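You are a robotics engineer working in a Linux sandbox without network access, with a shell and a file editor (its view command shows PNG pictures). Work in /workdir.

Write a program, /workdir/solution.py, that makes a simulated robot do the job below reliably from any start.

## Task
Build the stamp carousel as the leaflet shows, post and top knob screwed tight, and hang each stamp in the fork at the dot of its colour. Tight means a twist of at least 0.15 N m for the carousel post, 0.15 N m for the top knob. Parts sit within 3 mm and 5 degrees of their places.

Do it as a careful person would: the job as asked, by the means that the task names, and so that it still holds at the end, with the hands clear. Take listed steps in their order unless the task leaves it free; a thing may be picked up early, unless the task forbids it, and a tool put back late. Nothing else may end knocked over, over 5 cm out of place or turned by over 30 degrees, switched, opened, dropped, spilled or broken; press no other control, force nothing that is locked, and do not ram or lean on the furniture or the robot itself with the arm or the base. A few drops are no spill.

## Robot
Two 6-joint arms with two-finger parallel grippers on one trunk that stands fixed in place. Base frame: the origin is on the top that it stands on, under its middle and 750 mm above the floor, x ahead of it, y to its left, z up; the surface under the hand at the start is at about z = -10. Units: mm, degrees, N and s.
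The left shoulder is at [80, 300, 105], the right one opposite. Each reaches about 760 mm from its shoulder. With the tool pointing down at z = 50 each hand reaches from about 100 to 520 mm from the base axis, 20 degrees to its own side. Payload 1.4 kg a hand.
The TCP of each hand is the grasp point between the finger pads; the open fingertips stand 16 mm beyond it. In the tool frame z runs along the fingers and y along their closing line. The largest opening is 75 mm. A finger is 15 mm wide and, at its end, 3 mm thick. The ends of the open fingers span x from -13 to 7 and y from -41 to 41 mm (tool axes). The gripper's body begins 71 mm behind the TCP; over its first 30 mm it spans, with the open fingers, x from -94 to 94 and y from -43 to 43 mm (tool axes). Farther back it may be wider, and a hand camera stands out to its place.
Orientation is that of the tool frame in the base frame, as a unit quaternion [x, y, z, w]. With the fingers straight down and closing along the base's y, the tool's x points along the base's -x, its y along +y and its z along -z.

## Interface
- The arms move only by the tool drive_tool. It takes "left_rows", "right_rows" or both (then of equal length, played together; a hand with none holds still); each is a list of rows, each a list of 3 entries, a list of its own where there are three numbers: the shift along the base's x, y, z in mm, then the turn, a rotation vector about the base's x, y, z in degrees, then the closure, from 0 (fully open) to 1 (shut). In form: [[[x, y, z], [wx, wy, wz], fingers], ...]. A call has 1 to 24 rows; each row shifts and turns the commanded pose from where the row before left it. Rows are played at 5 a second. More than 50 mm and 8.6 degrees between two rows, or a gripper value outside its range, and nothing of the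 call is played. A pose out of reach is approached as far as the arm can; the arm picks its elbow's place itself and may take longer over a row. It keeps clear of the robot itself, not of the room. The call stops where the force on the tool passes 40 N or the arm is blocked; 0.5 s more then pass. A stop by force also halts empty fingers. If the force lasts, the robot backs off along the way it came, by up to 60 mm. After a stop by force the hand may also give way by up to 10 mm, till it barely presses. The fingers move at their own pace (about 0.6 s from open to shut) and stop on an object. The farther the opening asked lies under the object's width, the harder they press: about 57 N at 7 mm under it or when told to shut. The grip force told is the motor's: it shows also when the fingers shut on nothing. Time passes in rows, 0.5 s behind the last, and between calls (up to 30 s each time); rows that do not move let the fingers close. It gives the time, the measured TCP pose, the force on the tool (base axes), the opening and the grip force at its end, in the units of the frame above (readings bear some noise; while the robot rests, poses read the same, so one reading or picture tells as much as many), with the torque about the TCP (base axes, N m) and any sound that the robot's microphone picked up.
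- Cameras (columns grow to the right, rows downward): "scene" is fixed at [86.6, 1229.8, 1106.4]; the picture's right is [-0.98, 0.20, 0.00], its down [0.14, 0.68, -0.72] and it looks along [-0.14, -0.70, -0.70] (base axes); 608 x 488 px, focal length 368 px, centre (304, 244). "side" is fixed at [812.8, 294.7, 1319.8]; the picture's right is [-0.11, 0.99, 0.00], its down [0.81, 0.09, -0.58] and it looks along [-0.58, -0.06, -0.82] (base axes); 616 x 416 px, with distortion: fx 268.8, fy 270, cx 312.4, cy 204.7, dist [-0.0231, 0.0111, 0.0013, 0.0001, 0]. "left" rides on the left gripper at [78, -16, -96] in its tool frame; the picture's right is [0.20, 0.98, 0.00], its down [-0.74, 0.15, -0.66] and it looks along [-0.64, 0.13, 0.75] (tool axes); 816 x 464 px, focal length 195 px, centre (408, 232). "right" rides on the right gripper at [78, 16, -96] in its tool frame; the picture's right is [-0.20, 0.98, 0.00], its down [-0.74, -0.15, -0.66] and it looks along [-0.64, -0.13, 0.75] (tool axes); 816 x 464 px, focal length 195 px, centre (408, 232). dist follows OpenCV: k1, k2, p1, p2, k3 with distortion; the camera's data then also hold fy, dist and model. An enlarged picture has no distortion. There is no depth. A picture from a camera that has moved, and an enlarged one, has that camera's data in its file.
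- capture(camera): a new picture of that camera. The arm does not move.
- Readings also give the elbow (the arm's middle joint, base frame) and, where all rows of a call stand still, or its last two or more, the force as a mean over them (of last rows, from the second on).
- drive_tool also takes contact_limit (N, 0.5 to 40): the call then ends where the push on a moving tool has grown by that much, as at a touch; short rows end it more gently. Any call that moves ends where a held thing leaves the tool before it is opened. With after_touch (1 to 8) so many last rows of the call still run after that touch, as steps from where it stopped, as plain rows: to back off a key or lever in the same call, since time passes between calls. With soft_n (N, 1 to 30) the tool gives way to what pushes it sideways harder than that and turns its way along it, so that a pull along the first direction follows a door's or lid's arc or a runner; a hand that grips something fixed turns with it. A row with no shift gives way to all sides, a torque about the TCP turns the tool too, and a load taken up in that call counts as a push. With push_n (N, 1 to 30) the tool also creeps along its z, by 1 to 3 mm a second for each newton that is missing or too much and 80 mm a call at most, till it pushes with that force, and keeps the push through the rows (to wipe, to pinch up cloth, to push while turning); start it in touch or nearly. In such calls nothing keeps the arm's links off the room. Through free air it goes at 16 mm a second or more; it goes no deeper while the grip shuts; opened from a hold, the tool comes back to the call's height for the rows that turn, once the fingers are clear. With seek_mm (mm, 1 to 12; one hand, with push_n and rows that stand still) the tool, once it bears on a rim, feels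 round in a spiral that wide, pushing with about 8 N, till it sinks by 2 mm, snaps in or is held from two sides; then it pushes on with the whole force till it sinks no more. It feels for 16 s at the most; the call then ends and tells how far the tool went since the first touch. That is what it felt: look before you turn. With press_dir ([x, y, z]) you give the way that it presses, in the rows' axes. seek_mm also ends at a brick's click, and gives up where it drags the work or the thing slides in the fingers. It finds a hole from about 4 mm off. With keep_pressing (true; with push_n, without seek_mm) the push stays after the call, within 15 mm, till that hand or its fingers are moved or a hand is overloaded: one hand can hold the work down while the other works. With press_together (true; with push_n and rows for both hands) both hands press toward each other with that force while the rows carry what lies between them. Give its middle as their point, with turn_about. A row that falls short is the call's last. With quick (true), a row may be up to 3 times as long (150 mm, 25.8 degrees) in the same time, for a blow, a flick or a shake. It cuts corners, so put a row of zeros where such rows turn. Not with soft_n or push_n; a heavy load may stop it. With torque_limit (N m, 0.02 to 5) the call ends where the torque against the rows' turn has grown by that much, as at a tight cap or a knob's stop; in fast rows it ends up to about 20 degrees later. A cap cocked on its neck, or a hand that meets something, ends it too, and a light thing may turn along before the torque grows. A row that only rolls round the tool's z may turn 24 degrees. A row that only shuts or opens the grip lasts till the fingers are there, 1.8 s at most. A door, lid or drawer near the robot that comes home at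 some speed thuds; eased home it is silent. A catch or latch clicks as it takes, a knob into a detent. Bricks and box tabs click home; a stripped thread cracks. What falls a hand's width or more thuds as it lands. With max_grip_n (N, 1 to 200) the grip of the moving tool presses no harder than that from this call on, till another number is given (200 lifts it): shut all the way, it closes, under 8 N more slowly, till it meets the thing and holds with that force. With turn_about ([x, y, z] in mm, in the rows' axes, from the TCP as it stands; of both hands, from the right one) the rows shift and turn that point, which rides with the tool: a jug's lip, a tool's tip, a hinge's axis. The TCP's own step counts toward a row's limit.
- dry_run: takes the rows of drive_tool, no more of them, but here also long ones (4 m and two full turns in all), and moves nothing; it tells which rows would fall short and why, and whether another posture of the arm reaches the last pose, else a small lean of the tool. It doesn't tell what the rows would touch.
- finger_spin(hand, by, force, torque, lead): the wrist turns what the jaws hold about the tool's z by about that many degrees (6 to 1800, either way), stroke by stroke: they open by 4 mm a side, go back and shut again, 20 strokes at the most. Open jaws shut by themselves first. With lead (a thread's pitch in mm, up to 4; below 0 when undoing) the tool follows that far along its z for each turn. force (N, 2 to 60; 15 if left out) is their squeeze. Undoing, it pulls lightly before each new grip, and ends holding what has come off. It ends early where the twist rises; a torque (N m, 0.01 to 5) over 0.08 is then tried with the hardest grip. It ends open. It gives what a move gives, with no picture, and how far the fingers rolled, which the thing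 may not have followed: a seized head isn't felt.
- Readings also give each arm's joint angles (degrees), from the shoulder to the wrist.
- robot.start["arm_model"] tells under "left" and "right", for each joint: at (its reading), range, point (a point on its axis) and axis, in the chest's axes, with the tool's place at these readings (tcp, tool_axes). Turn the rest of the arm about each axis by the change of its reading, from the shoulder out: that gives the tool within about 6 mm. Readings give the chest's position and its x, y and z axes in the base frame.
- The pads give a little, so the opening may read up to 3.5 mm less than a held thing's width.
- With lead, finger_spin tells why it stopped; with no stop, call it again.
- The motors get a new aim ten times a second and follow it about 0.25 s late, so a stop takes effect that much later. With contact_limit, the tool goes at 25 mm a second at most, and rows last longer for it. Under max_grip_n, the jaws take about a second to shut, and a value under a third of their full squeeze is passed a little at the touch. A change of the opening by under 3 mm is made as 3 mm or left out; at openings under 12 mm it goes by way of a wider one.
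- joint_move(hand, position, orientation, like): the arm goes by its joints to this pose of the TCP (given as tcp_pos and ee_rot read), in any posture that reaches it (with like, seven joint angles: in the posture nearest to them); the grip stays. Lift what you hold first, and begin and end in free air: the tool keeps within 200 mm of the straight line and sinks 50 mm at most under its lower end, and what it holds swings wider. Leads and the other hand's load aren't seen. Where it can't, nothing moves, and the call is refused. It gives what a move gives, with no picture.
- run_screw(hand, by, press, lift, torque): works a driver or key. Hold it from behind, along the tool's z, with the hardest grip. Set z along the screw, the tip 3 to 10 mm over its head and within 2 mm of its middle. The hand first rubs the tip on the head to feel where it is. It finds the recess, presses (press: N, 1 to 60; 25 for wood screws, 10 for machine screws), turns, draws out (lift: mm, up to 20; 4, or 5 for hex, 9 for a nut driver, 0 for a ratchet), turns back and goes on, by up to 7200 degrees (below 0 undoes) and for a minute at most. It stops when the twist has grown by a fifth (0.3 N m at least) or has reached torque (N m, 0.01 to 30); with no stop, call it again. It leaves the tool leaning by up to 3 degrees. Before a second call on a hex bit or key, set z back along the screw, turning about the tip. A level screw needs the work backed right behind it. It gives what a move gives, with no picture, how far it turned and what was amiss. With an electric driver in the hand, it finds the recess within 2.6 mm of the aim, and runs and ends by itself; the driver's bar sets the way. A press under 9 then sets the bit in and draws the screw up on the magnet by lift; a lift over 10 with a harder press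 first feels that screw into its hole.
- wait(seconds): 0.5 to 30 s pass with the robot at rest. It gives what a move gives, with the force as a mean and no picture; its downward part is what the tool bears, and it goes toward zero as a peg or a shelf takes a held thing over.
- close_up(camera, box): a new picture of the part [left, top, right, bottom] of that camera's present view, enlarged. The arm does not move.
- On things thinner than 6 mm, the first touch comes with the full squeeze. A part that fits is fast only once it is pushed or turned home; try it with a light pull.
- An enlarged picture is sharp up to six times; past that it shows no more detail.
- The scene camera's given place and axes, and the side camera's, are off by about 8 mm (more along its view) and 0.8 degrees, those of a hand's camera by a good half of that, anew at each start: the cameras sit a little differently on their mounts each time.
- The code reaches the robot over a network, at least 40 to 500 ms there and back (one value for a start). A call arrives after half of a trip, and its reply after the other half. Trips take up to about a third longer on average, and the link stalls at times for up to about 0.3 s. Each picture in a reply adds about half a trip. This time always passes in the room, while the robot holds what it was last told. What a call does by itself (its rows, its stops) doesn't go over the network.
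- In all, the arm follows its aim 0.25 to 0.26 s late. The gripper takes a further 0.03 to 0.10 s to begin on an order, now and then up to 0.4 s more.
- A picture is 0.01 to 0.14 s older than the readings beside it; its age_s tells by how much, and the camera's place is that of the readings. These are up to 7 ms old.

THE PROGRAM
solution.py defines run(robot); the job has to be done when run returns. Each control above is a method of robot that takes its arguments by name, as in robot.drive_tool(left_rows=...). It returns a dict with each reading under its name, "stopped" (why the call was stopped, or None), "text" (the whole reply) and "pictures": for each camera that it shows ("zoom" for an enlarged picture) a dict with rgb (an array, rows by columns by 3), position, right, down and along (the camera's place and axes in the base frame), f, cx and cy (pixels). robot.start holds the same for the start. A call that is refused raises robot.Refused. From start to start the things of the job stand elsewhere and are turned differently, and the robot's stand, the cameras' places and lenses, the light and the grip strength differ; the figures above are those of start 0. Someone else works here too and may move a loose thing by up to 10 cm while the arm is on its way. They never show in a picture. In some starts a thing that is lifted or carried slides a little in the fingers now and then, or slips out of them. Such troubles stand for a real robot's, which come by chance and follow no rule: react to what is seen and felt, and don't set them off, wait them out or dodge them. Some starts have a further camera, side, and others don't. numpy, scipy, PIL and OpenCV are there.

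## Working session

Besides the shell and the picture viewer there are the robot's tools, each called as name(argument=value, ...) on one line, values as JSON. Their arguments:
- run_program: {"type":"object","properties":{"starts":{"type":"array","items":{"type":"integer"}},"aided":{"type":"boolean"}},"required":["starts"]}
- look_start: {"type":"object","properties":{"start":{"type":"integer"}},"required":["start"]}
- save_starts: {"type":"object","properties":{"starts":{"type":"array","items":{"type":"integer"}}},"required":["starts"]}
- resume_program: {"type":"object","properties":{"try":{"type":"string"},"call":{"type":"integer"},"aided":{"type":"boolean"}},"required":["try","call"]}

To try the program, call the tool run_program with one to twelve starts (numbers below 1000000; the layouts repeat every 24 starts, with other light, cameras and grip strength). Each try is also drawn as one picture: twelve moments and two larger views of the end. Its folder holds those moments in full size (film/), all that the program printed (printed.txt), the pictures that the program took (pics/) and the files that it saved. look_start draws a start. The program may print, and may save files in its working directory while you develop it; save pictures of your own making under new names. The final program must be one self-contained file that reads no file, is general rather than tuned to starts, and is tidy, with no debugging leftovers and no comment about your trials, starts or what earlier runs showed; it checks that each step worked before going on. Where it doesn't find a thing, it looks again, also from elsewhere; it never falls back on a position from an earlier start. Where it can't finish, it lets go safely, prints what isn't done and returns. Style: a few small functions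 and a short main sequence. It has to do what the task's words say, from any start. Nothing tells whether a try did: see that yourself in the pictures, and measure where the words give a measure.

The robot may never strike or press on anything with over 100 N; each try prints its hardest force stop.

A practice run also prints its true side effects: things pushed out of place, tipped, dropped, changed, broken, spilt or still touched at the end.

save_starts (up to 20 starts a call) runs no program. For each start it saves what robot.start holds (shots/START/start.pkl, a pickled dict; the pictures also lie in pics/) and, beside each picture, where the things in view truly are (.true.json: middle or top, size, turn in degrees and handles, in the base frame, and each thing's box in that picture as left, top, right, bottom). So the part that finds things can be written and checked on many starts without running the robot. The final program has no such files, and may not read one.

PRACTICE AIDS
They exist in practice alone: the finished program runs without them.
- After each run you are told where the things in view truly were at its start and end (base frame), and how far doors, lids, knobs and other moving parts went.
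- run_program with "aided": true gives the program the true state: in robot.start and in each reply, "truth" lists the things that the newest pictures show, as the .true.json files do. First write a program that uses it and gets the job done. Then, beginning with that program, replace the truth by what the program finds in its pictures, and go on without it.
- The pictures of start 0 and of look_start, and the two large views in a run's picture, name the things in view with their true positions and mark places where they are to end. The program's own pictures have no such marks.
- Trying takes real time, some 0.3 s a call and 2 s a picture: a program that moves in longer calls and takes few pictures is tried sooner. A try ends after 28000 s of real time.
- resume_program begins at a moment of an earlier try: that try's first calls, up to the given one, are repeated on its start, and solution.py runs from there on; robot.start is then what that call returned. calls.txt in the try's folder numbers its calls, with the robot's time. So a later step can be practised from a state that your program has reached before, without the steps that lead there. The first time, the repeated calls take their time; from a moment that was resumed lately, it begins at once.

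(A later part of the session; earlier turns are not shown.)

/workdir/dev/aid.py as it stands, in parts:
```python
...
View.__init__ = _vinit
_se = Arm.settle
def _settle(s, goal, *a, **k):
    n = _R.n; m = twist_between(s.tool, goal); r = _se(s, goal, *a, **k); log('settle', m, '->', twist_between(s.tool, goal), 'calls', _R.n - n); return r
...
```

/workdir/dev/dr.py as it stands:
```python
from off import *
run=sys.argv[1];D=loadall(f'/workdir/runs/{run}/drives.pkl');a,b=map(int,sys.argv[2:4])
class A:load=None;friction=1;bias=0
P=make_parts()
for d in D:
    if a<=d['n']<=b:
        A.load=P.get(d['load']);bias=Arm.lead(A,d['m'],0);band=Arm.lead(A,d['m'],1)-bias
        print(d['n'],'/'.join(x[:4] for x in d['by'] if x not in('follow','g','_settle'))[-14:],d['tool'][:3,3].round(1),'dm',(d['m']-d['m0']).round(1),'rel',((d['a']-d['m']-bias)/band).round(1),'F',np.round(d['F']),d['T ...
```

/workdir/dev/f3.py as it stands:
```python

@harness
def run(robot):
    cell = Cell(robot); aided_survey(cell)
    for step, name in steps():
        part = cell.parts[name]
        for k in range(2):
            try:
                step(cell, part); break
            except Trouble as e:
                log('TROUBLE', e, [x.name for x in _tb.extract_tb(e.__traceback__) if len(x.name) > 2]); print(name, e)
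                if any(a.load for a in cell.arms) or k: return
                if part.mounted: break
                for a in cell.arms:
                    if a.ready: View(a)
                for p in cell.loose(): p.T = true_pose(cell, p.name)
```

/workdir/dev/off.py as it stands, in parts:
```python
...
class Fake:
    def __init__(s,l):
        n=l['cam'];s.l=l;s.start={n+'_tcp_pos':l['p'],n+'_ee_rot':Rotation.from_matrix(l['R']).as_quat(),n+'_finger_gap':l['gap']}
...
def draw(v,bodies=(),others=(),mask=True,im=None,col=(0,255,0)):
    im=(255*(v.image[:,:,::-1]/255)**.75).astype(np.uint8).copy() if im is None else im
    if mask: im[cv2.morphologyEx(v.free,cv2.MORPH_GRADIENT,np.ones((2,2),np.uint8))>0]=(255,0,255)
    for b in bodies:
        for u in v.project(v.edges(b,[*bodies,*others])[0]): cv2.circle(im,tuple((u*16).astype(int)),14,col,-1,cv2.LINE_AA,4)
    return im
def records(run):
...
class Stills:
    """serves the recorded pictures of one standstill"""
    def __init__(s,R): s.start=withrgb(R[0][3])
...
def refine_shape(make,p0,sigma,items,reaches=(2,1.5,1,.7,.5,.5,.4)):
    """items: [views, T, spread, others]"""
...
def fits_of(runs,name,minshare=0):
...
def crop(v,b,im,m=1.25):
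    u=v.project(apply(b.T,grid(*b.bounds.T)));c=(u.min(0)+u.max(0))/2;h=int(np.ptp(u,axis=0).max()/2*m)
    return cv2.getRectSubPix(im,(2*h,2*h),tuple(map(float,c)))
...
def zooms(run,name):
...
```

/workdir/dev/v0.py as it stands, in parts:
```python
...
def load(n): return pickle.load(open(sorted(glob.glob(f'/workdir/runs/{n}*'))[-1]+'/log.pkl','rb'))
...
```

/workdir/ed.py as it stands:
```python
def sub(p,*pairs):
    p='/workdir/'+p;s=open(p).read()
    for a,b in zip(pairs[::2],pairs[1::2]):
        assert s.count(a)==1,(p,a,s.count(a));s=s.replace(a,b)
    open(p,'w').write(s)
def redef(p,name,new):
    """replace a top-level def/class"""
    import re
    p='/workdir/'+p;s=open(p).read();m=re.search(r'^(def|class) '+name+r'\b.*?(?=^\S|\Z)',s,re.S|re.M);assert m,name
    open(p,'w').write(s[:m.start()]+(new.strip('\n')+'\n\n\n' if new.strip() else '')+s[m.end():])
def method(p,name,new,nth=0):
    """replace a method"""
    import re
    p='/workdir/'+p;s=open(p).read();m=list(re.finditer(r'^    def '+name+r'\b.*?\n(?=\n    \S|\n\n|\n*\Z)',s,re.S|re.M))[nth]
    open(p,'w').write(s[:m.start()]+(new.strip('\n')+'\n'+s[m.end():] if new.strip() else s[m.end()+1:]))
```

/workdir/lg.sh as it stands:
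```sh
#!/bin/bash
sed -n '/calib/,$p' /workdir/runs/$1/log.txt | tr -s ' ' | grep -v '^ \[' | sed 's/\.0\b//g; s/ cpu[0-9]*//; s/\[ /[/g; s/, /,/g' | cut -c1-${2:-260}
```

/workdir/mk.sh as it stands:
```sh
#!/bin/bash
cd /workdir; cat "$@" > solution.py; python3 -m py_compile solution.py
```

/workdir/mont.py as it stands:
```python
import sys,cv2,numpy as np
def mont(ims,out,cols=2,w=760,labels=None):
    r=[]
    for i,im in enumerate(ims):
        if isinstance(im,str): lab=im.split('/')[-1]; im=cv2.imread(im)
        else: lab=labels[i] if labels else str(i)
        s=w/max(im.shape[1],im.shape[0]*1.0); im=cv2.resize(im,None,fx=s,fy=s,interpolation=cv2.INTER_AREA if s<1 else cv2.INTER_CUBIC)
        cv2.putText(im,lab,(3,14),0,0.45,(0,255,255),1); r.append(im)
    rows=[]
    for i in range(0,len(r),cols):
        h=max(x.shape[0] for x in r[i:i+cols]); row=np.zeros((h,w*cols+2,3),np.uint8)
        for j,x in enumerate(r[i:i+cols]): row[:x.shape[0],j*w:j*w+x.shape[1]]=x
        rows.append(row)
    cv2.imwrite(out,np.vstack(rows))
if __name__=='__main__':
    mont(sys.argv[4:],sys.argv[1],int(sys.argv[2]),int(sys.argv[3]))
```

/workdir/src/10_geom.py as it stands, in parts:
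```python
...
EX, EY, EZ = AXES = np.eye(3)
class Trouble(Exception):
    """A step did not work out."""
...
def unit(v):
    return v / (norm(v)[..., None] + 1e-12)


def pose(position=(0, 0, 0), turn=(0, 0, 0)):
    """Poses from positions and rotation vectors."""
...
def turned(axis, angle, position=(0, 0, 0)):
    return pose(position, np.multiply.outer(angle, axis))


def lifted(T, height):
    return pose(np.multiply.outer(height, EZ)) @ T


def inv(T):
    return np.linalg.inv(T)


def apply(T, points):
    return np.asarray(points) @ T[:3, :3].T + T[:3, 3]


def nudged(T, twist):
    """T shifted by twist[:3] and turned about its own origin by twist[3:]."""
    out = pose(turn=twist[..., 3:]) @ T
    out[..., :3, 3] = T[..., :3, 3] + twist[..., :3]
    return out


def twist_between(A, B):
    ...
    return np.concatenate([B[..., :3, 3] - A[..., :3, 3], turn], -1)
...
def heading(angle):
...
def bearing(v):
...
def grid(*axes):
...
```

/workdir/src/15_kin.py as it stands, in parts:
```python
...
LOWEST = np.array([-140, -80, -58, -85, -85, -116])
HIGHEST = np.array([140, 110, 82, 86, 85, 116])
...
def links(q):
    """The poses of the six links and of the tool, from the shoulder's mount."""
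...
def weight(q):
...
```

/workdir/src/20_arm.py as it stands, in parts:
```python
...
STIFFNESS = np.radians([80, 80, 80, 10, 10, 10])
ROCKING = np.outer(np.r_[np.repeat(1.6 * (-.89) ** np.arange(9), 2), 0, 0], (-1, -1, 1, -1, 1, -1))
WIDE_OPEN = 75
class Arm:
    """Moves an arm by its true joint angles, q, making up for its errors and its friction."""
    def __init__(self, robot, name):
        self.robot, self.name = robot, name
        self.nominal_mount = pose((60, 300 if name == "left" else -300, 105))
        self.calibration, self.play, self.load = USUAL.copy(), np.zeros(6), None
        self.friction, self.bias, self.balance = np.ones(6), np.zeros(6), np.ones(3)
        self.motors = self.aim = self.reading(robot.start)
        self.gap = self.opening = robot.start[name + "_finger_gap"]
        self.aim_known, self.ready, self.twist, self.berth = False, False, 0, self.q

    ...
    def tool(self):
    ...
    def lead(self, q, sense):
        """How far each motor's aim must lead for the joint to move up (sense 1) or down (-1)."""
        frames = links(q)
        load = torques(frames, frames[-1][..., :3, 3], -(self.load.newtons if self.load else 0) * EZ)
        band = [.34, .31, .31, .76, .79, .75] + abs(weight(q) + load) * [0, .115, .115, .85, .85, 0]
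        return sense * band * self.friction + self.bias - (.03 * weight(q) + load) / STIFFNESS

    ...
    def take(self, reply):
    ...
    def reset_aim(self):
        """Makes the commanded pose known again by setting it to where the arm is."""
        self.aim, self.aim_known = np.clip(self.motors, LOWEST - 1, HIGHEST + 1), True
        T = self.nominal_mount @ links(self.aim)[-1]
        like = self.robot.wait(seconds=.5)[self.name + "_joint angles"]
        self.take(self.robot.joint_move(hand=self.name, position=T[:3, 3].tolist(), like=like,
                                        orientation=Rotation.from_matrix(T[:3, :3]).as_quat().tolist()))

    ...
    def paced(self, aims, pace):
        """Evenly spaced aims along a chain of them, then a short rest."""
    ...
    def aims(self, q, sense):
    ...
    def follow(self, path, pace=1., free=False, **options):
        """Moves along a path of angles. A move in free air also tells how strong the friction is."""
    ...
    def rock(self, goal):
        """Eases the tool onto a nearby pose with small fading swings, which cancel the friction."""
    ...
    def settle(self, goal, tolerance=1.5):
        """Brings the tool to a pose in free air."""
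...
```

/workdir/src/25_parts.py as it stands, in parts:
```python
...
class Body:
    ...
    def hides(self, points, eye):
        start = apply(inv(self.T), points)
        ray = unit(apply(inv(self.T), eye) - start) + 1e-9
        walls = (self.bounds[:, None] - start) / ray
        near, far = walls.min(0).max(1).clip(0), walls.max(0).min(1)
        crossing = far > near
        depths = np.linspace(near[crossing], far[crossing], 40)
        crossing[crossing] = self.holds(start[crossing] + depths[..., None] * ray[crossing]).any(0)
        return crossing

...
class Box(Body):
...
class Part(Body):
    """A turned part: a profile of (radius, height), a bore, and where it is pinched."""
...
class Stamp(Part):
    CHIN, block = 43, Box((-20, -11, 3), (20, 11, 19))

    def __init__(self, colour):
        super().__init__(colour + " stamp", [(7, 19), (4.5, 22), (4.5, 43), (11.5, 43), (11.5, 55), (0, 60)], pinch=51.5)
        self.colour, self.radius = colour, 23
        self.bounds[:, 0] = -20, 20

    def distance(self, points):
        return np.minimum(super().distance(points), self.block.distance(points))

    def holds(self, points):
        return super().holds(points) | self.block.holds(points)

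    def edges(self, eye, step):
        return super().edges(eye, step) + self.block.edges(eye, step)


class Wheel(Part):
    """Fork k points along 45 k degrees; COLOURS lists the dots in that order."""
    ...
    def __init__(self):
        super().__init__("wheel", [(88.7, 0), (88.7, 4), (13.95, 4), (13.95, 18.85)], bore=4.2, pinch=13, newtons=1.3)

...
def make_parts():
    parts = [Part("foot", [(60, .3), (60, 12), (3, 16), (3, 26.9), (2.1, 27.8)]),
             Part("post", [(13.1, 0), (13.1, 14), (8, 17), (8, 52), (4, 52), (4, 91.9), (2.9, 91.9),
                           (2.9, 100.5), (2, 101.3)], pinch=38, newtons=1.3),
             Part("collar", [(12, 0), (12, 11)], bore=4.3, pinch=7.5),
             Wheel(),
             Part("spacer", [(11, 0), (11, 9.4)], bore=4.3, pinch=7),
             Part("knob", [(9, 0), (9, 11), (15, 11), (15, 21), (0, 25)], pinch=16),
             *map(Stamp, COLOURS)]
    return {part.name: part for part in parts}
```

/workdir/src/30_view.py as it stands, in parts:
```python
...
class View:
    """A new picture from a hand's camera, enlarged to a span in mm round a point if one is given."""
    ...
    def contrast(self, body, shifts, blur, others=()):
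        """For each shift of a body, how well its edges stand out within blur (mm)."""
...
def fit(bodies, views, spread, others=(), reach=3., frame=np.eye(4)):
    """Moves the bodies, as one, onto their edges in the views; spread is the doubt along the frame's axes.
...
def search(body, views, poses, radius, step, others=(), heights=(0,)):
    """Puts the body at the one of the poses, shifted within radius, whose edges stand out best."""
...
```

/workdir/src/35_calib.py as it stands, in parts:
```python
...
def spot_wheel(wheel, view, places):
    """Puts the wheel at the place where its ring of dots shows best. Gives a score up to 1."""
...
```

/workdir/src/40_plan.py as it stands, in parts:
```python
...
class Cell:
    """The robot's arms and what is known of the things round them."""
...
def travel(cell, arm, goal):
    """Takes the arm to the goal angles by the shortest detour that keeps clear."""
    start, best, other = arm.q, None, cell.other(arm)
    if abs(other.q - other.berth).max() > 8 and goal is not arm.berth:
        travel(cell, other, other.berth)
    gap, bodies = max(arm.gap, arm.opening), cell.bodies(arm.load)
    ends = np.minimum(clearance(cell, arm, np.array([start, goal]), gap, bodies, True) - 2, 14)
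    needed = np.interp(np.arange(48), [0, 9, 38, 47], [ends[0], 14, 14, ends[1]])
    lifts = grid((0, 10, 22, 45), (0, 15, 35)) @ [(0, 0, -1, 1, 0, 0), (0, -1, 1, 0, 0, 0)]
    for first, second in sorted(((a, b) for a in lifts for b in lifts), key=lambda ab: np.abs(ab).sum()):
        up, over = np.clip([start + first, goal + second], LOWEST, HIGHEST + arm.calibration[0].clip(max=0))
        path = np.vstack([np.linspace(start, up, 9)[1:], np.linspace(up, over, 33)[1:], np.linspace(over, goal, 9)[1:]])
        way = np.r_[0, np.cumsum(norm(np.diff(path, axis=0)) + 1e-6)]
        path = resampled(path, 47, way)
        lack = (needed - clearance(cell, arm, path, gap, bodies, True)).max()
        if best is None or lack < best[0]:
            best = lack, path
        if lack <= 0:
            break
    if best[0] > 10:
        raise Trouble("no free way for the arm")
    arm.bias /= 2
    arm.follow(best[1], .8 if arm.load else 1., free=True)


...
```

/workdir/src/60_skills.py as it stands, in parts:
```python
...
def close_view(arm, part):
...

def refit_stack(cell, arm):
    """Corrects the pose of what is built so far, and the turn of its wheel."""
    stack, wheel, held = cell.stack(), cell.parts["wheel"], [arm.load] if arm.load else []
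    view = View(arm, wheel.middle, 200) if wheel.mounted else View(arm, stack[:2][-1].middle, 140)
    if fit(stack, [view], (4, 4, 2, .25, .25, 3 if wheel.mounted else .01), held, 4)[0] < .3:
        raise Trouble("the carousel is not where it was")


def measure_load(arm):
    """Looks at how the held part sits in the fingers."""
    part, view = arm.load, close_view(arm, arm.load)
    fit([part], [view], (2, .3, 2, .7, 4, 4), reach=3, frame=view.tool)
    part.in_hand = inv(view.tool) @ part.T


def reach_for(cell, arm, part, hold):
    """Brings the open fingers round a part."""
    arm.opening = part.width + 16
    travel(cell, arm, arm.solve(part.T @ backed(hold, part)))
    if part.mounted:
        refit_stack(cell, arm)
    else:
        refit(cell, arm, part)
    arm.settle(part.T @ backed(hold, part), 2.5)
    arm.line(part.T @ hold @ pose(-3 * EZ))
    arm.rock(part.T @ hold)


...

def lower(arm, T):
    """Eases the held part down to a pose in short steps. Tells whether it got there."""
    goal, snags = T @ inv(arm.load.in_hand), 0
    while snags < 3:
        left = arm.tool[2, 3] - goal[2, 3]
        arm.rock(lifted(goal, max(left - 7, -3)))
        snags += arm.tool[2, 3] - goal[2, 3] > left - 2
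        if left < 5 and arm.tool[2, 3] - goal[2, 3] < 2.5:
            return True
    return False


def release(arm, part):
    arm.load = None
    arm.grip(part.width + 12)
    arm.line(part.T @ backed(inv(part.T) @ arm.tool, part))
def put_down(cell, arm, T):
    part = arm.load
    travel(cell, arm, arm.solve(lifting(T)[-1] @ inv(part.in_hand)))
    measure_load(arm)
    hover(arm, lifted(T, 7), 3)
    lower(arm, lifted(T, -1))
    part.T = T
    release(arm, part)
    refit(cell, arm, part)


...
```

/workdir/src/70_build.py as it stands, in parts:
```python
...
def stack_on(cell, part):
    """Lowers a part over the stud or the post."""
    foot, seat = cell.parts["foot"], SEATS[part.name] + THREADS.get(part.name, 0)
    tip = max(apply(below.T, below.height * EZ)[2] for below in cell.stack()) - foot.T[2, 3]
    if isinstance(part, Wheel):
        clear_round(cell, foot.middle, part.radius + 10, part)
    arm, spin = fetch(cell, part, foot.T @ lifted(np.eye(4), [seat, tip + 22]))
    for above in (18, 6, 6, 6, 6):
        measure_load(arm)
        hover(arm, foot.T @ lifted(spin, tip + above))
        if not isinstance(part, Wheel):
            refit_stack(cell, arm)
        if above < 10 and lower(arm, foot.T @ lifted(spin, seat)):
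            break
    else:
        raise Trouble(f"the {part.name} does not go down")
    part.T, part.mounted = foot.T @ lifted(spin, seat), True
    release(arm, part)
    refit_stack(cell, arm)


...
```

```bash
cd /workdir && python - <<'E'
from ed import *
A='src/20_arm.py'
sub(A,'np.repeat(1.6 * (-.89) ** np.arange(9), 2)','np.repeat(1.9 * (-.9) ** np.arange(11), 2)',
'self.friction, self.bias, self.balance = np.ones(6), np.zeros(6), np.ones(3)','self.bias, self.balance = np.zeros(6), np.ones(3)',
'self.aim_known, self.ready, self.twist, self.berth = False, False, 0, self.q','self.command, self.ready, self.twist, self.berth = None, False, 0, self.q',
'[.34, .31, .31, .76, .79, .75] + abs(weight(q) + load) * [0, .115, .115, .85, .85, 0]','[.4, .31, .34, .6, .7, .75] + abs(weight(q) + load) * [0, .115, .125, .65, .72, 0]',
'band * self.friction','band',
'''        self.aim, self.aim_known = np.clip(self.motors, LOWEST - 1, HIGHEST + 1), True
        T = self.nominal_mount @ links(self.aim)[-1]''','''        self.aim = np.clip(self.motors, LOWEST - 1, HIGHEST + 1)
        T = self.command = self.nominal_mount @ links(self.aim)[-1]''')
method(A,'drive','''    def row(self, aim):
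        """The row that leads to an aim, rounded as the robot rounds it so that no error adds up."""
        step = twist_between(self.command, self.nominal_mount @ links(aim)[-1])
        shift, turn = step[:3].round(1), step[3:].round(2)
        self.aim, self.command = aim, nudged(self.command, np.r_[shift, turn])
        return [shift.tolist(), turn.tolist(), float(np.clip(1 - self.opening / WIDE_OPEN, 0, 1))]

    def drive(self, aims, **options):
        """Plays motor aims, one to a row."""
        if self.command is None:
            self.reset_aim()
        for first in range(0, len(aims), 24):
            rows = [self.row(aim) for aim in aims[first:first + 24]]
            reply = self.robot.drive_tool(**{self.name + "_rows": rows}, **options)
            self.take(reply)
            if reply["stopped"] or "out of reach" in reply["text"]:
                self.aim, self.command = self.motors, None
                raise Trouble(reply["stopped"] or "out of reach")
''')
method(A,'follow','''    def follow(self, path, pace=1., **options):
        sense = np.zeros((len(path) + 1, 6))
        for i, step in enumerate(np.diff(np.vstack([self.q, path]), axis=0)):
            sense[i + 1] = np.clip(sense[i] + step / .15, -1, 1)
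        self.drive(self.paced(self.aims(path, sense[1:]), pace), **options)
''')
sub('src/40_plan.py',', free=True)',')')
sub('src/25_parts.py','pinch=13, newtons=1.3','pinch=13, newtons=2.3')
sub('dev/aid.py',"_se = Arm.settle\n","")
E
cd dev; cat > c8.py <<'E'
from off import *
it=[]
for run,n in(('020_start18','white stamp'),('020_start18','yellow stamp'),('020_start21','blue stamp'),('020_start22','blue stamp'),('020_start13','yellow stamp')):
    V,t=zooms(run,n)
    for v in V[:5]:
        b=make_parts()[n];search(b,[v],[t['T']],4,1);it.append([[v],b.T,(2,2,1.5,1,1,2),[]])
def mk(p):
    s=Stamp('red');Part.__init__(s,'red stamp',[(p[0],p[1]),(p[2],p[3]),(p[2],p[4]),(p[5],p[4]),(p[5],p[6]),(0,60)]);s.bounds[:,0]=-21,21
    s.block=Box((-p[7],-p[8],p[9]),(p[7],p[8],p[1]));return s
p=refine_shape(mk,[7.5,19,4.5,22,45,11.5,57.5,20,10,3],[.5,1,.3,1,2,.05,2,.1,1,1],it,(3,3,2,2,1.5,1,1,.7,.5,.5));o=[]
for v,T,_,O in it[::3][:8]:b=mk(p);b.T=T;o.append(crop(v[0],b,draw(v[0],[b],mask=False),1))
it=[]
for run in('020_start18','020_start21','020_start22','020_start19'):
    V,t=zooms(run,'knob')
    for v in V[:4]:
        b=make_parts()['knob'];search(b,[v],[t['T']],4,1);it.append([[v],b.T,(2,2,1.5,.7,.7,2),[]])
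it+=[[v,T,(2,2,2,2,2,1),O] for r,k,v,T,O in fits_of(['019_start5'],'knob')][1:4]
mk=lambda p:Part('knob',[(p[0],p[5]),(p[0],p[1]),(p[2],p[1]),(p[3],p[4]),(0,25)])
p=refine_shape(mk,[9,11,15.3,15.2,22,0],[.5,2,.1,.1,2,1],it,(2,2,1.5,1,1,.7,.5,.5))
for v,T,_,O in it[::-1][::2][:7]:b=mk(p);b.T=T;v[0].image=255*(v[0].image/255)**.7;o.append(crop(v[0],b,draw(v[0],[b],mask=False),1))
mont([cv2.resize(x,(330,330)) for x in o],'/workdir/pics/m.png',5,330)
E
python c8.py
```

```text
shape [ 7.35 17.23  4.51 21.97 45.46 11.48 57.58 19.98  9.91  4.29] +- [0.03 0.4  0.03 0.4  0.38 0.02 0.37 0.03 0.02 0.42] share 0.74 24
shape [ 8.91 11.59 15.31 15.03 21.84 -0.44] +- [0.04 0.5  0.04 0.04 0.49 0.51] share 0.63 13
```

View /workdir/pics/m.png

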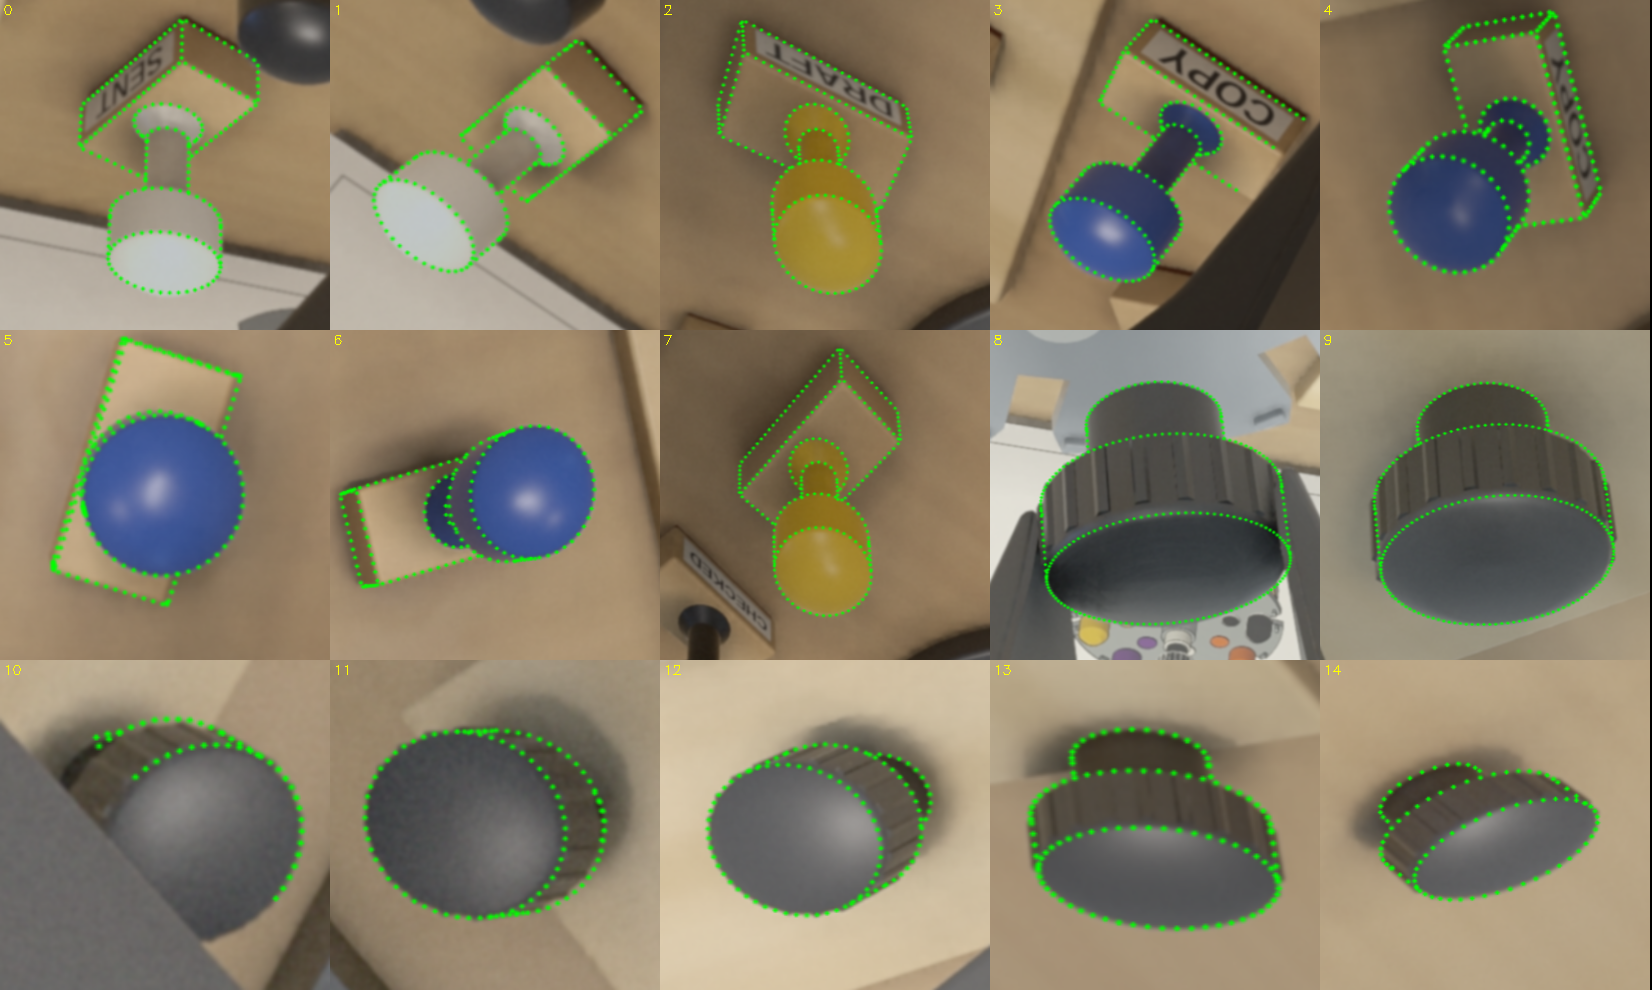

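```bash
cd /workdir && python - <<'E'
from ed import *
sub('src/25_parts.py','43, Box((-20, -11, 3), (20, 11, 19))','45.5, Box((-20, -10, 3), (20, 10, 17.2))',
'''[(7, 19), (4.5, 22), (4.5, 43), (11.5, 43), (11.5, 55), (0, 60)], pinch=51.5)''','''handle, pinch=54.5)''',
'''        super().__init__(colour + " stamp"''','''        handle = [(7.35, 17.2), (4.5, 22), (4.5, self.CHIN), (11.5, self.CHIN), (11.5, 57.6), (0, 60)]
        super().__init__(colour + " stamp"''',
'[(9, 0), (9, 11), (15, 11), (15, 21), (0, 25)], pinch=16','[(8.9, 0), (8.9, 12), (15.3, 12), (15, 22.2), (0, 25)], pinch=17')
redef('src/30_view.py','search','''def search(body, views, poses, radius, step, others=(), heights=(0,), axes=AXES):
    """Puts the body at the one of the poses, shifted within radius, whose edges stand out best."""
    span = step * np.arange(-(radius // step), radius // step + 1)
    shifts, scores = grid(span, span, heights) @ axes, []
    for body.T in poses:
        scores.append(np.mean([view.contrast(body, shifts, .6 * step, others) for view in views], 0))
    which, shift = np.unravel_index(np.argmax(scores), np.shape(scores))
    body.T = pose(shifts[shift]) @ poses[which]
    return np.max(scores)
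''')
S='src/60_skills.py'
redef(S,'measure_load','''def measure_load(arm):
    """Looks at how the held part sits in the fingers, where it may have slid or swung."""
    part, view = arm.load, close_view(arm, arm.load)
    swings = view.tool @ turned(EY, np.arange(-12, 13, 4), 10 * EZ) @ pose(-10 * EZ) @ part.in_hand
    search(part, [view], swings, 8, 1, axes=view.tool[:3, [0, 2, 1]].T)
    if fit([part], [view], (2, .4, 2, 1, 5, 6), reach=2, frame=view.tool)[0] < .3 or arm.gap < part.width - 4:
        raise Trouble(f"the {part.name} has slipped")
    part.in_hand = inv(view.tool) @ part.T
''')
redef(S,'refit_stack','''def refit_stack(cell, arm):
    """Corrects the pose of what is built so far, and the turn of its wheel."""
    stack, wheel, held = cell.stack(), cell.parts["wheel"], [arm.load] if arm.load else []
    main = wheel if wheel.mounted else stack[0]
    view = View(arm, wheel.middle, 200) if wheel.mounted else View(arm, stack[:2][-1].middle, 140)
    before, ghost = [part.T for part in stack], copy.copy(main)
    if wheel.mounted:
        spot_wheel(ghost, view, wheel.T[:3, 3] + grid(*2 * [np.arange(-9, 10, 3)], [0]))
    turns = bearing(ghost.T[:3, 0]) - bearing(main.T[:3, 0]) + (np.arange(-9, 10, 2) if wheel.mounted else np.zeros(1))
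    search(ghost, [view], main.T @ turned(EZ, turns), 8, 2, held)
    change = ghost.T @ inv(main.T)
    for part in stack:
        part.T = change @ part.T
    share = fit(stack, [view], (4, 4, 2, .25, .25, 3 if wheel.mounted else .01), held, 2.5)[0]
    for part, T in zip(stack, before):
        if share < .35:
            part.T = T
        elif type(part) is Part:
            part.T = part.T @ turned(EZ, bearing(T[:3, 0]) - bearing(part.T[:3, 0]))
    if share < .35:
        raise Trouble("the carousel is not where it was")
''')
redef(S,'lower','''def lower(arm, T):
    """Eases the held part down till it rests at a pose, hopping aside where it catches on the way."""
    goal, hops = T @ inv(arm.load.in_hand), 0
    while hops < 4:
        aim = max(arm.tool[2, 3] - goal[2, 3] - 7, -6)
        aside = pose(1.3 * min(hops, 1) * heading(120 * hops))
        arm.rock(aside @ lifted(goal, aim))
        left = arm.tool[2, 3] - goal[2, 3]
        if aim == -6 and left < 2.5:
            return left > -3.5
        if left > max(aim + 5, 2.5):
            hops += 1
            arm.rock(pose(1.3 * heading(120 * hops)) @ lifted(goal, left + 2))
    return False
''')
sub(S,'    arm.rock(part.T @ hold)','    arm.settle(part.T @ hold, 2.2)')
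sub('src/70_build.py','(18, 6, 6, 6, 6)','(18, 6, 6, 6)')
E
./mk.sh src/*.py dev/rec.py dev/aid.py dev/f3.py
```

```text
(no output)
```

```bash
cd /workdir && python - <<'E'
from ed import *
S='src/60_skills.py'
redef(S,'lower','''def lower(arm, T):
    """Eases the held part down, hopping aside where it catches. Tells whether it came to rest at the pose."""
    goal, hops = T @ inv(arm.load.in_hand), [pose(1.3 * side) for side in heading(np.array([0, 120, 240]))]
    aside, left = np.eye(4), arm.tool[2, 3] - goal[2, 3]
    while left > -4:
        arm.rock(aside @ lifted(goal, left - 7))
        before, left = left, arm.tool[2, 3] - goal[2, 3]
        if left > before - 3:
            if left < 2.7 or not hops:
                break
            aside = hops.pop()
            arm.rock(aside @ lifted(goal, left + 2))
            left += 1
    return -4 < left < 2.7
''')
sub(S,'lower(arm, lifted(T, -1))','lower(arm, T)')
E
./mk.sh src/*.py dev/rec.py dev/aid.py dev/f3.py
```

```text
(no output)
```

run_program(starts=[5,8,16], aided=true)

```text
start 5: the program ran to its end; ended at 565 s after 218 calls; force stops 0; side effects: car wheel is still touched; picture: runs/021_start5/film.png
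truly, at the start (base frame, mm): carousel foot middle [332.0, -119.0, 10.0], turned -91.0 degrees; red urgent stamp middle [377.0, -373.0, 34.0], turned -87.0 degrees; blue copy stamp middle [272.0, -225.0, 26.0], turned -114.0 degrees; green paid stamp middle [449.0, -401.0, 34.0], turned 67.0 degrees; yellow draft stamp middle [254.0, -302.0, 34.0], turned -87.0 degrees; purple filed stamp middle [325.0, -409.0, 34.0], turned 174.0 degrees; white sent stamp middle [412.0, -222.0, 26.0], turned -66.0 degrees; orange void stamp middle [149.0, -443.0, 26.0], turned -152.0 degrees; black checked stamp middle [333.0, -225.0, 26.0], turned 22.0 degrees; stamp wheel middle [360.0, 138.0, 14.0], turned -87.0 degrees; nylon spacer middle [212.0, 122.0, 9.0], turned -30.0 degrees; carousel post middle [451.0, 34.0, 55.0], turned -87.0 degrees; top knob middle [236.0, 177.0, 17.0], turned 74.0 degrees; stamp board middle [345.0, -336.0, 0.0], turned -87.0 degrees; carousel parts board middle [335.0, 119.0, 6.0], turned -87.0 degrees; red tape gun middle [306.0, -378.0, -130.0], turned 3.0 degrees
truly, at the end (base frame, mm): carousel foot middle [332.0, -119.0, 10.0], turned -91.0 degrees; brass collar middle [332.0, -119.0, 70.0], turned -151.0 degrees; red urgent stamp middle [377.0, -374.0, 34.0], turned -87.0 degrees; blue copy stamp middle [272.0, -225.0, 26.0], turned -114.0 degrees; green paid stamp middle [449.0, -402.0, 34.0], turned 67.0 degrees; yellow draft stamp middle [254.0, -303.0, 34.0], turned -87.0 degrees; purple filed stamp middle [325.0, -410.0, 34.0], turned 174.0 degrees; white sent stamp middle [412.0, -222.0, 26.0], turned -66.0 degrees; orange void stamp middle [149.0, -443.0, 26.0], turned -152.0 degrees; black checked stamp middle [340.0,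 -294.0, 34.0], turned 1.0 degrees; stamp wheel middle [337.0, -115.0, 148.0], turned -127.0 degrees; nylon spacer middle [212.0, 122.0, 9.0], turned -30.0 degrees; carousel post middle [332.0, -119.0, 63.0], turned -88.0 degrees; top knob middle [236.0, 176.0, 17.0], turned 74.0 degrees; stamp board middle [345.0, -337.0, 0.0], turned -87.0 degrees; carousel parts board middle [335.0, 119.0, 6.0], turned -87.0 degrees
truly, parts that move: brown postal box left bottom flap turns from 90 (shut) to 0 (open) degrees: 0 at the start, 0 to 0 on the way, 0 at the end
wheel the wheel has slipped

start 8: the program ran to its end; ended at 955 s after 335 calls; force stops 0; side effects: none; picture: runs/021_start8/film.png
truly, at the start (base frame, mm): carousel foot middle [319.0, 211.0, 5.0], turned 168.0 degrees; brass collar middle [357.0, 369.0, 5.0], turned -133.0 degrees; red urgent stamp middle [154.0, -22.0, 29.0], turned -48.0 degrees; blue copy stamp middle [202.0, 151.0, 21.0], turned 128.0 degrees; green paid stamp middle [213.0, -60.0, 29.0], turned -133.0 degrees; yellow draft stamp middle [132.0, 118.0, 29.0], turned -133.0 degrees; purple filed stamp middle [125.0, 22.0, 29.0], turned -133.0 degrees; white sent stamp middle [297.0, 66.0, 21.0], turned -89.0 degrees; orange void stamp middle [-21.0, 129.0, 21.0], turned -21.0 degrees; black checked stamp middle [197.0, 11.0, 29.0], turned 63.0 degrees; stamp wheel middle [520.0, 353.0, 9.0], turned -133.0 degrees; nylon spacer middle [439.0, 479.0, 4.0], turned 13.0 degrees; carousel post middle [510.0, 215.0, 50.0], turned -133.0 degrees; top knob middle [397.0, 525.0, 4.0], turned -160.0 degrees; carousel parts board middle [488.0, 357.0, 1.0], turned -133.0 degrees; carousel leaflet middle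 [514.0, -16.0, 124.0], turned -130.0 degrees
truly, at the end (base frame, mm): carousel foot middle [319.0, 211.0, 5.0], turned 168.0 degrees; red urgent stamp middle [154.0, -22.0, 29.0], turned -48.0 degrees; blue copy stamp middle [202.0, 151.0, 21.0], turned 128.0 degrees; green paid stamp middle [213.0, -60.0, 29.0], turned -133.0 degrees; yellow draft stamp middle [132.0, 118.0, 29.0], turned -133.0 degrees; purple filed stamp middle [125.0, 22.0, 29.0], turned -133.0 degrees; white sent stamp middle [332.0, 35.0, 21.0], turned -90.0 degrees; orange void stamp middle [-21.0, 129.0, 21.0], turned -21.0 degrees; black checked stamp middle [197.0, 11.0, 29.0], turned 63.0 degrees; stamp wheel middle [320.0, 211.0, 80.0], turned -150.0 degrees; top knob middle [319.0, 211.0, 112.0], turned 153.0 degrees; stamp board middle [173.0, 29.0, -5.0], turned -133.0 degrees; carousel leaflet middle [514.0, -16.0, 124.0], turned -130.0 degrees; carousel parts board middle [488.0, 357.0, 1.0], turned -133.0 degrees
yellow stamp the yellow stamp is not where it was
yellow stamp the yellow stamp is not where it was

start 16: the program ran to its end; ended at 1059 s after 358 calls; force stops 0; side effects: none; picture: runs/021_start16/film.png
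truly, at the start (base frame, mm): carousel foot middle [378.0, 122.0, 9.0], turned -134.0 degrees; brass collar middle [416.0, 262.0, 8.0], turned 111.0 degrees; red urgent stamp middle [168.0, -48.0, 33.0], turned -140.0 degrees; blue copy stamp middle [203.0, 62.0, 33.0], turned 0.0 degrees; green paid stamp middle [206.0, -94.0, 33.0], turned -140.0 degrees; yellow draft stamp middle [149.0, 93.0, 33.0], turned -140.0 degrees; purple filed stamp middle [130.0, -2.0, 33.0], turned -140.0 degrees; white sent stamp middle [265.0, -78.0, 33.0], turned 123.0 degrees; orange void stamp middle [-7.0, 154.0, 25.0], turned -15.0 degrees; black checked stamp middle [303.0, 31.0, 25.0], turned -47.0 degrees; stamp wheel middle [564.0, 275.0, 12.0], turned -140.0 degrees; nylon spacer middle [495.0, 421.0, 7.0], turned 59.0 degrees; carousel post middle [536.0, 139.0, 53.0], turned -140.0 degrees; top knob middle [456.0, 494.0, 7.0], turned 150.0 degrees; carousel parts board middle [534.0, 283.0, 4.0], turned -140.0 degrees; carousel leaflet middle [480.0, -106.0, 127.0], turned -144.0 degrees
truly, at the end (base frame, mm): carousel foot middle [378.0, 123.0, 9.0], turned -134.0 degrees; red urgent stamp middle [168.0, -48.0, 33.0], turned -140.0 degrees; blue copy stamp middle [203.0, 62.0, 33.0], turned 0.0 degrees; green paid stamp middle [206.0, -94.0, 33.0], turned -140.0 degrees; yellow draft stamp middle [149.0, 93.0, 33.0], turned -140.0 degrees; purple filed stamp middle [130.0, -2.0, 33.0], turned -140.0 degrees; white sent stamp middle [265.0, -78.0, 33.0], turned 123.0 degrees; orange void stamp middle [-7.0, 154.0, 25.0], turned -15.0 degrees; black checked stamp middle [213.0, 185.0, 25.0], turned -31.0 degrees; stamp wheel middle [378.0, 123.0, 83.0], turned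 -166.0 degrees; nylon spacer middle [378.0, 123.0, 97.0], turned 14.0 degrees; carousel post middle [378.0, 123.0, 61.0], turned -147.0 degrees; top knob middle [378.0, 123.0, 116.0], turned 90.0 degrees; stamp board middle [178.0, -1.0, -1.0], turned -140.0 degrees; carousel leaflet middle [480.0, -106.0, 127.0], turned -144.0 degrees; carousel parts board middle [534.0, 283.0, 4.0], turned -140.0 degrees
collar the collar is not where it was
yellow stamp the yellow stamp is not where it was
yellow stamp the yellow stamp is not where it was
```

```bash
cd /workdir; cat > l.sh <<'E'
#!/bin/bash
# l.sh RUN pattern before after
./lg.sh $1 ${5:-150} | sed 's/ [0-9]*s\]/]/; s/-0\.\([] ]\)/0\1/g; s/\.\([] ]\)/\1/g' | grep -E -m${6:-9} -B${3:-0} -A${4:-0} "$2"
E
chmod +x l.sh; ./l.sh 021_start5 TROUBLE 22; ./l.sh 021_start8 TROUBLE 2; ./l.sh 021_start16 TROUBLE 2
```

```text
[190] fit#47 black stamp 0.62 at [337.8 -227.6 -1.8] lean 0.6 moved [0 0 -0.6 0.1 -0.6 0 ] err [0 0 -2] y-0 t0
[191] rock settle [330.8 -229.6 90.8] [-1.1 0.1 0.1 -0.1 0.1 -0.1] [-1 1 -1] 38.9
[193] rock settle [336.4 -228.5 63.4] [0.6 -0.3 0 0.1 -0.1 -0.2] [3 1 0] 38.9
[196] fit#48 black stamp 0.58 at [337.7 -226.6 24.6] lean 1.6 moved [0.3 0.7 -0.3 1.1 -0.2 -0.1] err [0 0 -1] y-0 t1
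[196] did pick black stamp:[333,-225,52] y22 t1
[198] fit#49 black stamp 0.59 at [343 -295.7 36 ] lean 0.3 moved [0 0.3 0.1 0.3 -0.1 0.3] err [-1 -1 -2] y-0 t1
[200] rock settle [343.9 -293.9 79 ] [0 0.4 -0.3 0 0.1 -0.1] [-1 1 -2] 21.6
[201] rock lower [343.5 -293.8 71.2] [-0.4 0.5 -0.8 0 0.1 0 ] [3 1 1] 21.6
[202] rock lower [343 -294.3 70.1] [-0.9 0 5.9 -0.1 -0.5 0.4] [1 0 3] 21.6
[205] fit#50 black stamp 0.68 at [345.6 -295.2 6.4] lean 1.2 moved [2.1 -0.2 -1.6 0.1 -1.2 0.8] err [0 1 -2] y-1 t0
[205] fit#51 black stamp 0.63 at [345.6 -295.3 6 ] lean 0.8 moved [0 0 -0.4 0.2 -0.7 0 ] err [0 1 -2] y-1 t0
[205] did set_aside black stamp:[340,-294,34] y1 t0
[205] grasp right 24 240 cost 17
[207] fit#52 wheel 0.92 at [362.6 135.7 12.8] lean 0.6 moved [-4 -4.3 4.8 0.1 -0.5 -0.2] err [1 0 4] y-1 t0
[207] fit#53 wheel 0.93 at [362.5 135.6 12.8] lean 0.5 moved [-0.1 -0.1 0.1 0.1 -0.4 0 ] err [1 0 4] y-1 t0
[209] rock settle [355.4 121.7 68.5] [0.8 0.4 5.1 0.2 -0.2 0.1] [0 0 1] 43.7
[210] rock settle [354.2 118.6 58.5] [-0.4 -2.7 -4.8 -0.4 0.2 0 ] [1 2 0] 43.7
[211] rock settle [354.2 120.8 61 ] [-0.5 -0.5 -2.3 -0.1 0 -0.1] [-1 -2 -1] 43.7
[213] rock settle [359.6 132.1 35.8] [-0.8 0.2 -0.9 -0.3 0.2 0 ] [0 -2 -1] 43.7
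[216] fit#54 wheel 0.86 at [361.3 134.3 39 ] lean 0.2 moved [0 -0.1 0.1 0.3 -0.2 -0.3] err [1 0 4] y-0 t1
[216] did pick wheel:[359,136,40] y-88 t1
[218] fit#55 wheel 0.26 at [344.8 -114.7 143.1] lean 11.3 moved [-0.3 -0.1 -0.1 0.1 2.1 0.4] err [2 1 0] y6 t0
[218] TROUBLE the wheel has slipped ['run','stack_on','measure_load']
[330] grasp left 8 15 cost 10
[332] fit#61 yellow stamp 0.00 at [124.8 111.2 8 ] lean 0 moved [0 0 0 0 0 0] err [-4 -6 0] y0 t0
[332] TROUBLE the yellow stamp is not where it was ['run','hang','fetch','pick','reach_for','refit']
[333] grasp left 8 15 cost 10
[335] fit#62 yellow stamp 0.00 at [124.8 111.2 8 ] lean 0 moved [0 0 0 0 0 0] err [-4 -6 0] y0 t0
[335] TROUBLE the yellow stamp is not where it was ['run','hang','fetch','pick','reach_for','refit']
[116] grasp left 16 240 cost 11
[118] fit#26 collar 0.11 at [422 262.8 8 ] lean 0.9 moved [-0.1 0.4 0 -0.9 -0.1 0 ] err [-7 -66 0] y-0 t0
[118] TROUBLE the collar is not where it was ['run','stack_on','fetch','pick','reach_for','refit']
--
[353] grasp left 16 30 cost 11
[355] fit#64 yellow stamp 0.00 at [153.9 86.2 8 ] lean 0 moved [0 0 0 0 0 0] err [-8 -8 0] y0 t0
[355] TROUBLE the yellow stamp is not where it was ['run','hang','fetch','pick','reach_for','refit']
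[356] grasp left 16 30 cost 11
[358] fit#65 yellow stamp 0.00 at [153.9 86.2 8 ] lean 0 moved [0 0 0 0 0 0] err [-8 -8 0] y0 t0
[358] TROUBLE the yellow stamp is not where it was ['run','hang','fetch','pick','reach_for','refit']
```

```bash
cd /workdir && python mont.py pics/m.png 2 700 runs/021_start8/fits/061a* runs/021_start5/fits/055a*
```

```text
(no output)
```

View /workdir/pics/m.png

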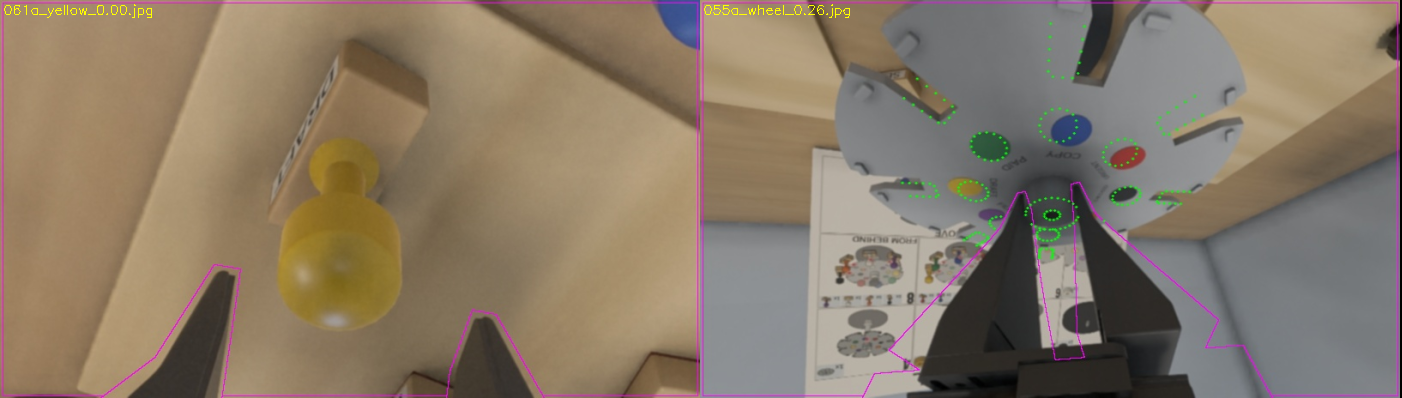

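```bash
cd /workdir && python - <<'E'
from ed import *
sub('src/25_parts.py','''        ray = unit(apply(inv(self.T), eye) - start) + 1e-9''','''        ray = apply(inv(self.T), eye) - start + 1e-9''','walls.max(0).min(1)\n','walls.max(0).min(1).clip(max=1)\n')
redef('src/60_skills.py','measure_load','''def measure_load(arm):
    """Looks at how the held part sits in the fingers, where it may have slid, swung or spun."""
    part, view, fits = arm.load, close_view(arm, arm.load), []
    swings = view.tool @ turned(EY, np.arange(-16, 17, 4), 10 * EZ) @ pose(-10 * EZ) @ part.in_hand
    spins = turned(EZ, [0] if type(part) is Part else np.arange(-12, 13, 4))
    for poses in ([part.T], part.T @ spins, np.vstack(swings[:, None] @ spins)):
        search(part, [view], poses, 8, 1.3, axes=view.tool[:3, [0, 2, 1]].T)
        fits.append((fit([part], [view], (2, .5, 2, 2, 5, 6), reach=2.5, frame=view.tool)[0], part.T))
        if fits[-1][0] > .6:
            break
    share, part.T = max(fits, key=lambda entry: entry[0])
    if share < .3 or arm.gap < part.width - 4:
        raise Trouble(f"the {part.name} has slipped")
    part.in_hand = inv(view.tool) @ part.T
''')
E
cd dev; python - <<'E'
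from off import *
F=[x for x in fits_of(['021_start5'],'wheel')][-2:]
class A:pass
a=A();a.load=p=Wheel();a.gap=27;p.in_hand=inv(F[0][2][0].tool)@F[0][3];v=F[1][2][0];p.T=v.tool@p.in_hand;h=p.in_hand
close_view=lambda *x:v
import off;off.close_view=close_view
t=time.time();measure_load(a);print(time.time()-t,twist_between(h,p.in_hand),fit([p],[v],6*[.01],reach=.5)[0])
r,k,V,T,O=[x for x in fits_of(['021_start8'],'yellow stamp')][0];s=Stamp('yellow');s.T=T;cell=Cell(Stills(records('021_start8')))
search(s,V,[T],12,1.5,cell.fixtures);print(fit([s],V,(5,5,2,3,3,8),cell.fixtures,2)[0])
E
cd ..; ./mk.sh src/*.py dev/rec.py dev/aid.py dev/f3.py; cd dev; python dr.py 021_start8 235 310 | grep -v 'grip\|rock' | awk '{print $1,$(NF-1),$NF}' | tr '\n' ';'; cd ..; ./l.sh 021_start8 'did (stack_on|screw)'
```

```text
0.06575870513916016 [-0.85  0.02  0.61  2.94  0.31  6.66] 0.8431428
0.6811078
238 0.14 29.0;240 -0.11 44.0;244 0.17 28.9;246 -0.13 43.9;250 0.12 28.9;252 -0.1 43.9;256 0.13 28.9;258 -0.08 43.9;262 0.16 28.9;264 -0.11 43.9;268 0.13 29.0;270 0.12 29.0;272 -0.1 44.0;276 0.08 29.0;278 0.12 29.0;280 -0.09 44.0;284 0.1 29.0;286 0.15 28.9;288 -0.09 43.9;292 0.11 28.9;294 0.19 28.9;295 0.14 28.9;297 -0.12 43.9;301 0.08 29.0;303 0.13 28.9;305 -0.14 43.9;309 0.18 29.0;[55] did stack_on post:[319,211,62] y-135 t0
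--
[115] did screw post:[319,211,58] y-135 t0
--
[144] did stack_on collar:[319,211,65] y-170 t0
--
[173] did stack_on wheel:[320,211,80] y-150 t0
--
[200] did stack_on spacer:[319,211,94] y-36 t0
--
[224] did stack_on knob:[319,211,118] y147 t0
--
[313] did screw knob:[319,211,112] y153 t0
```

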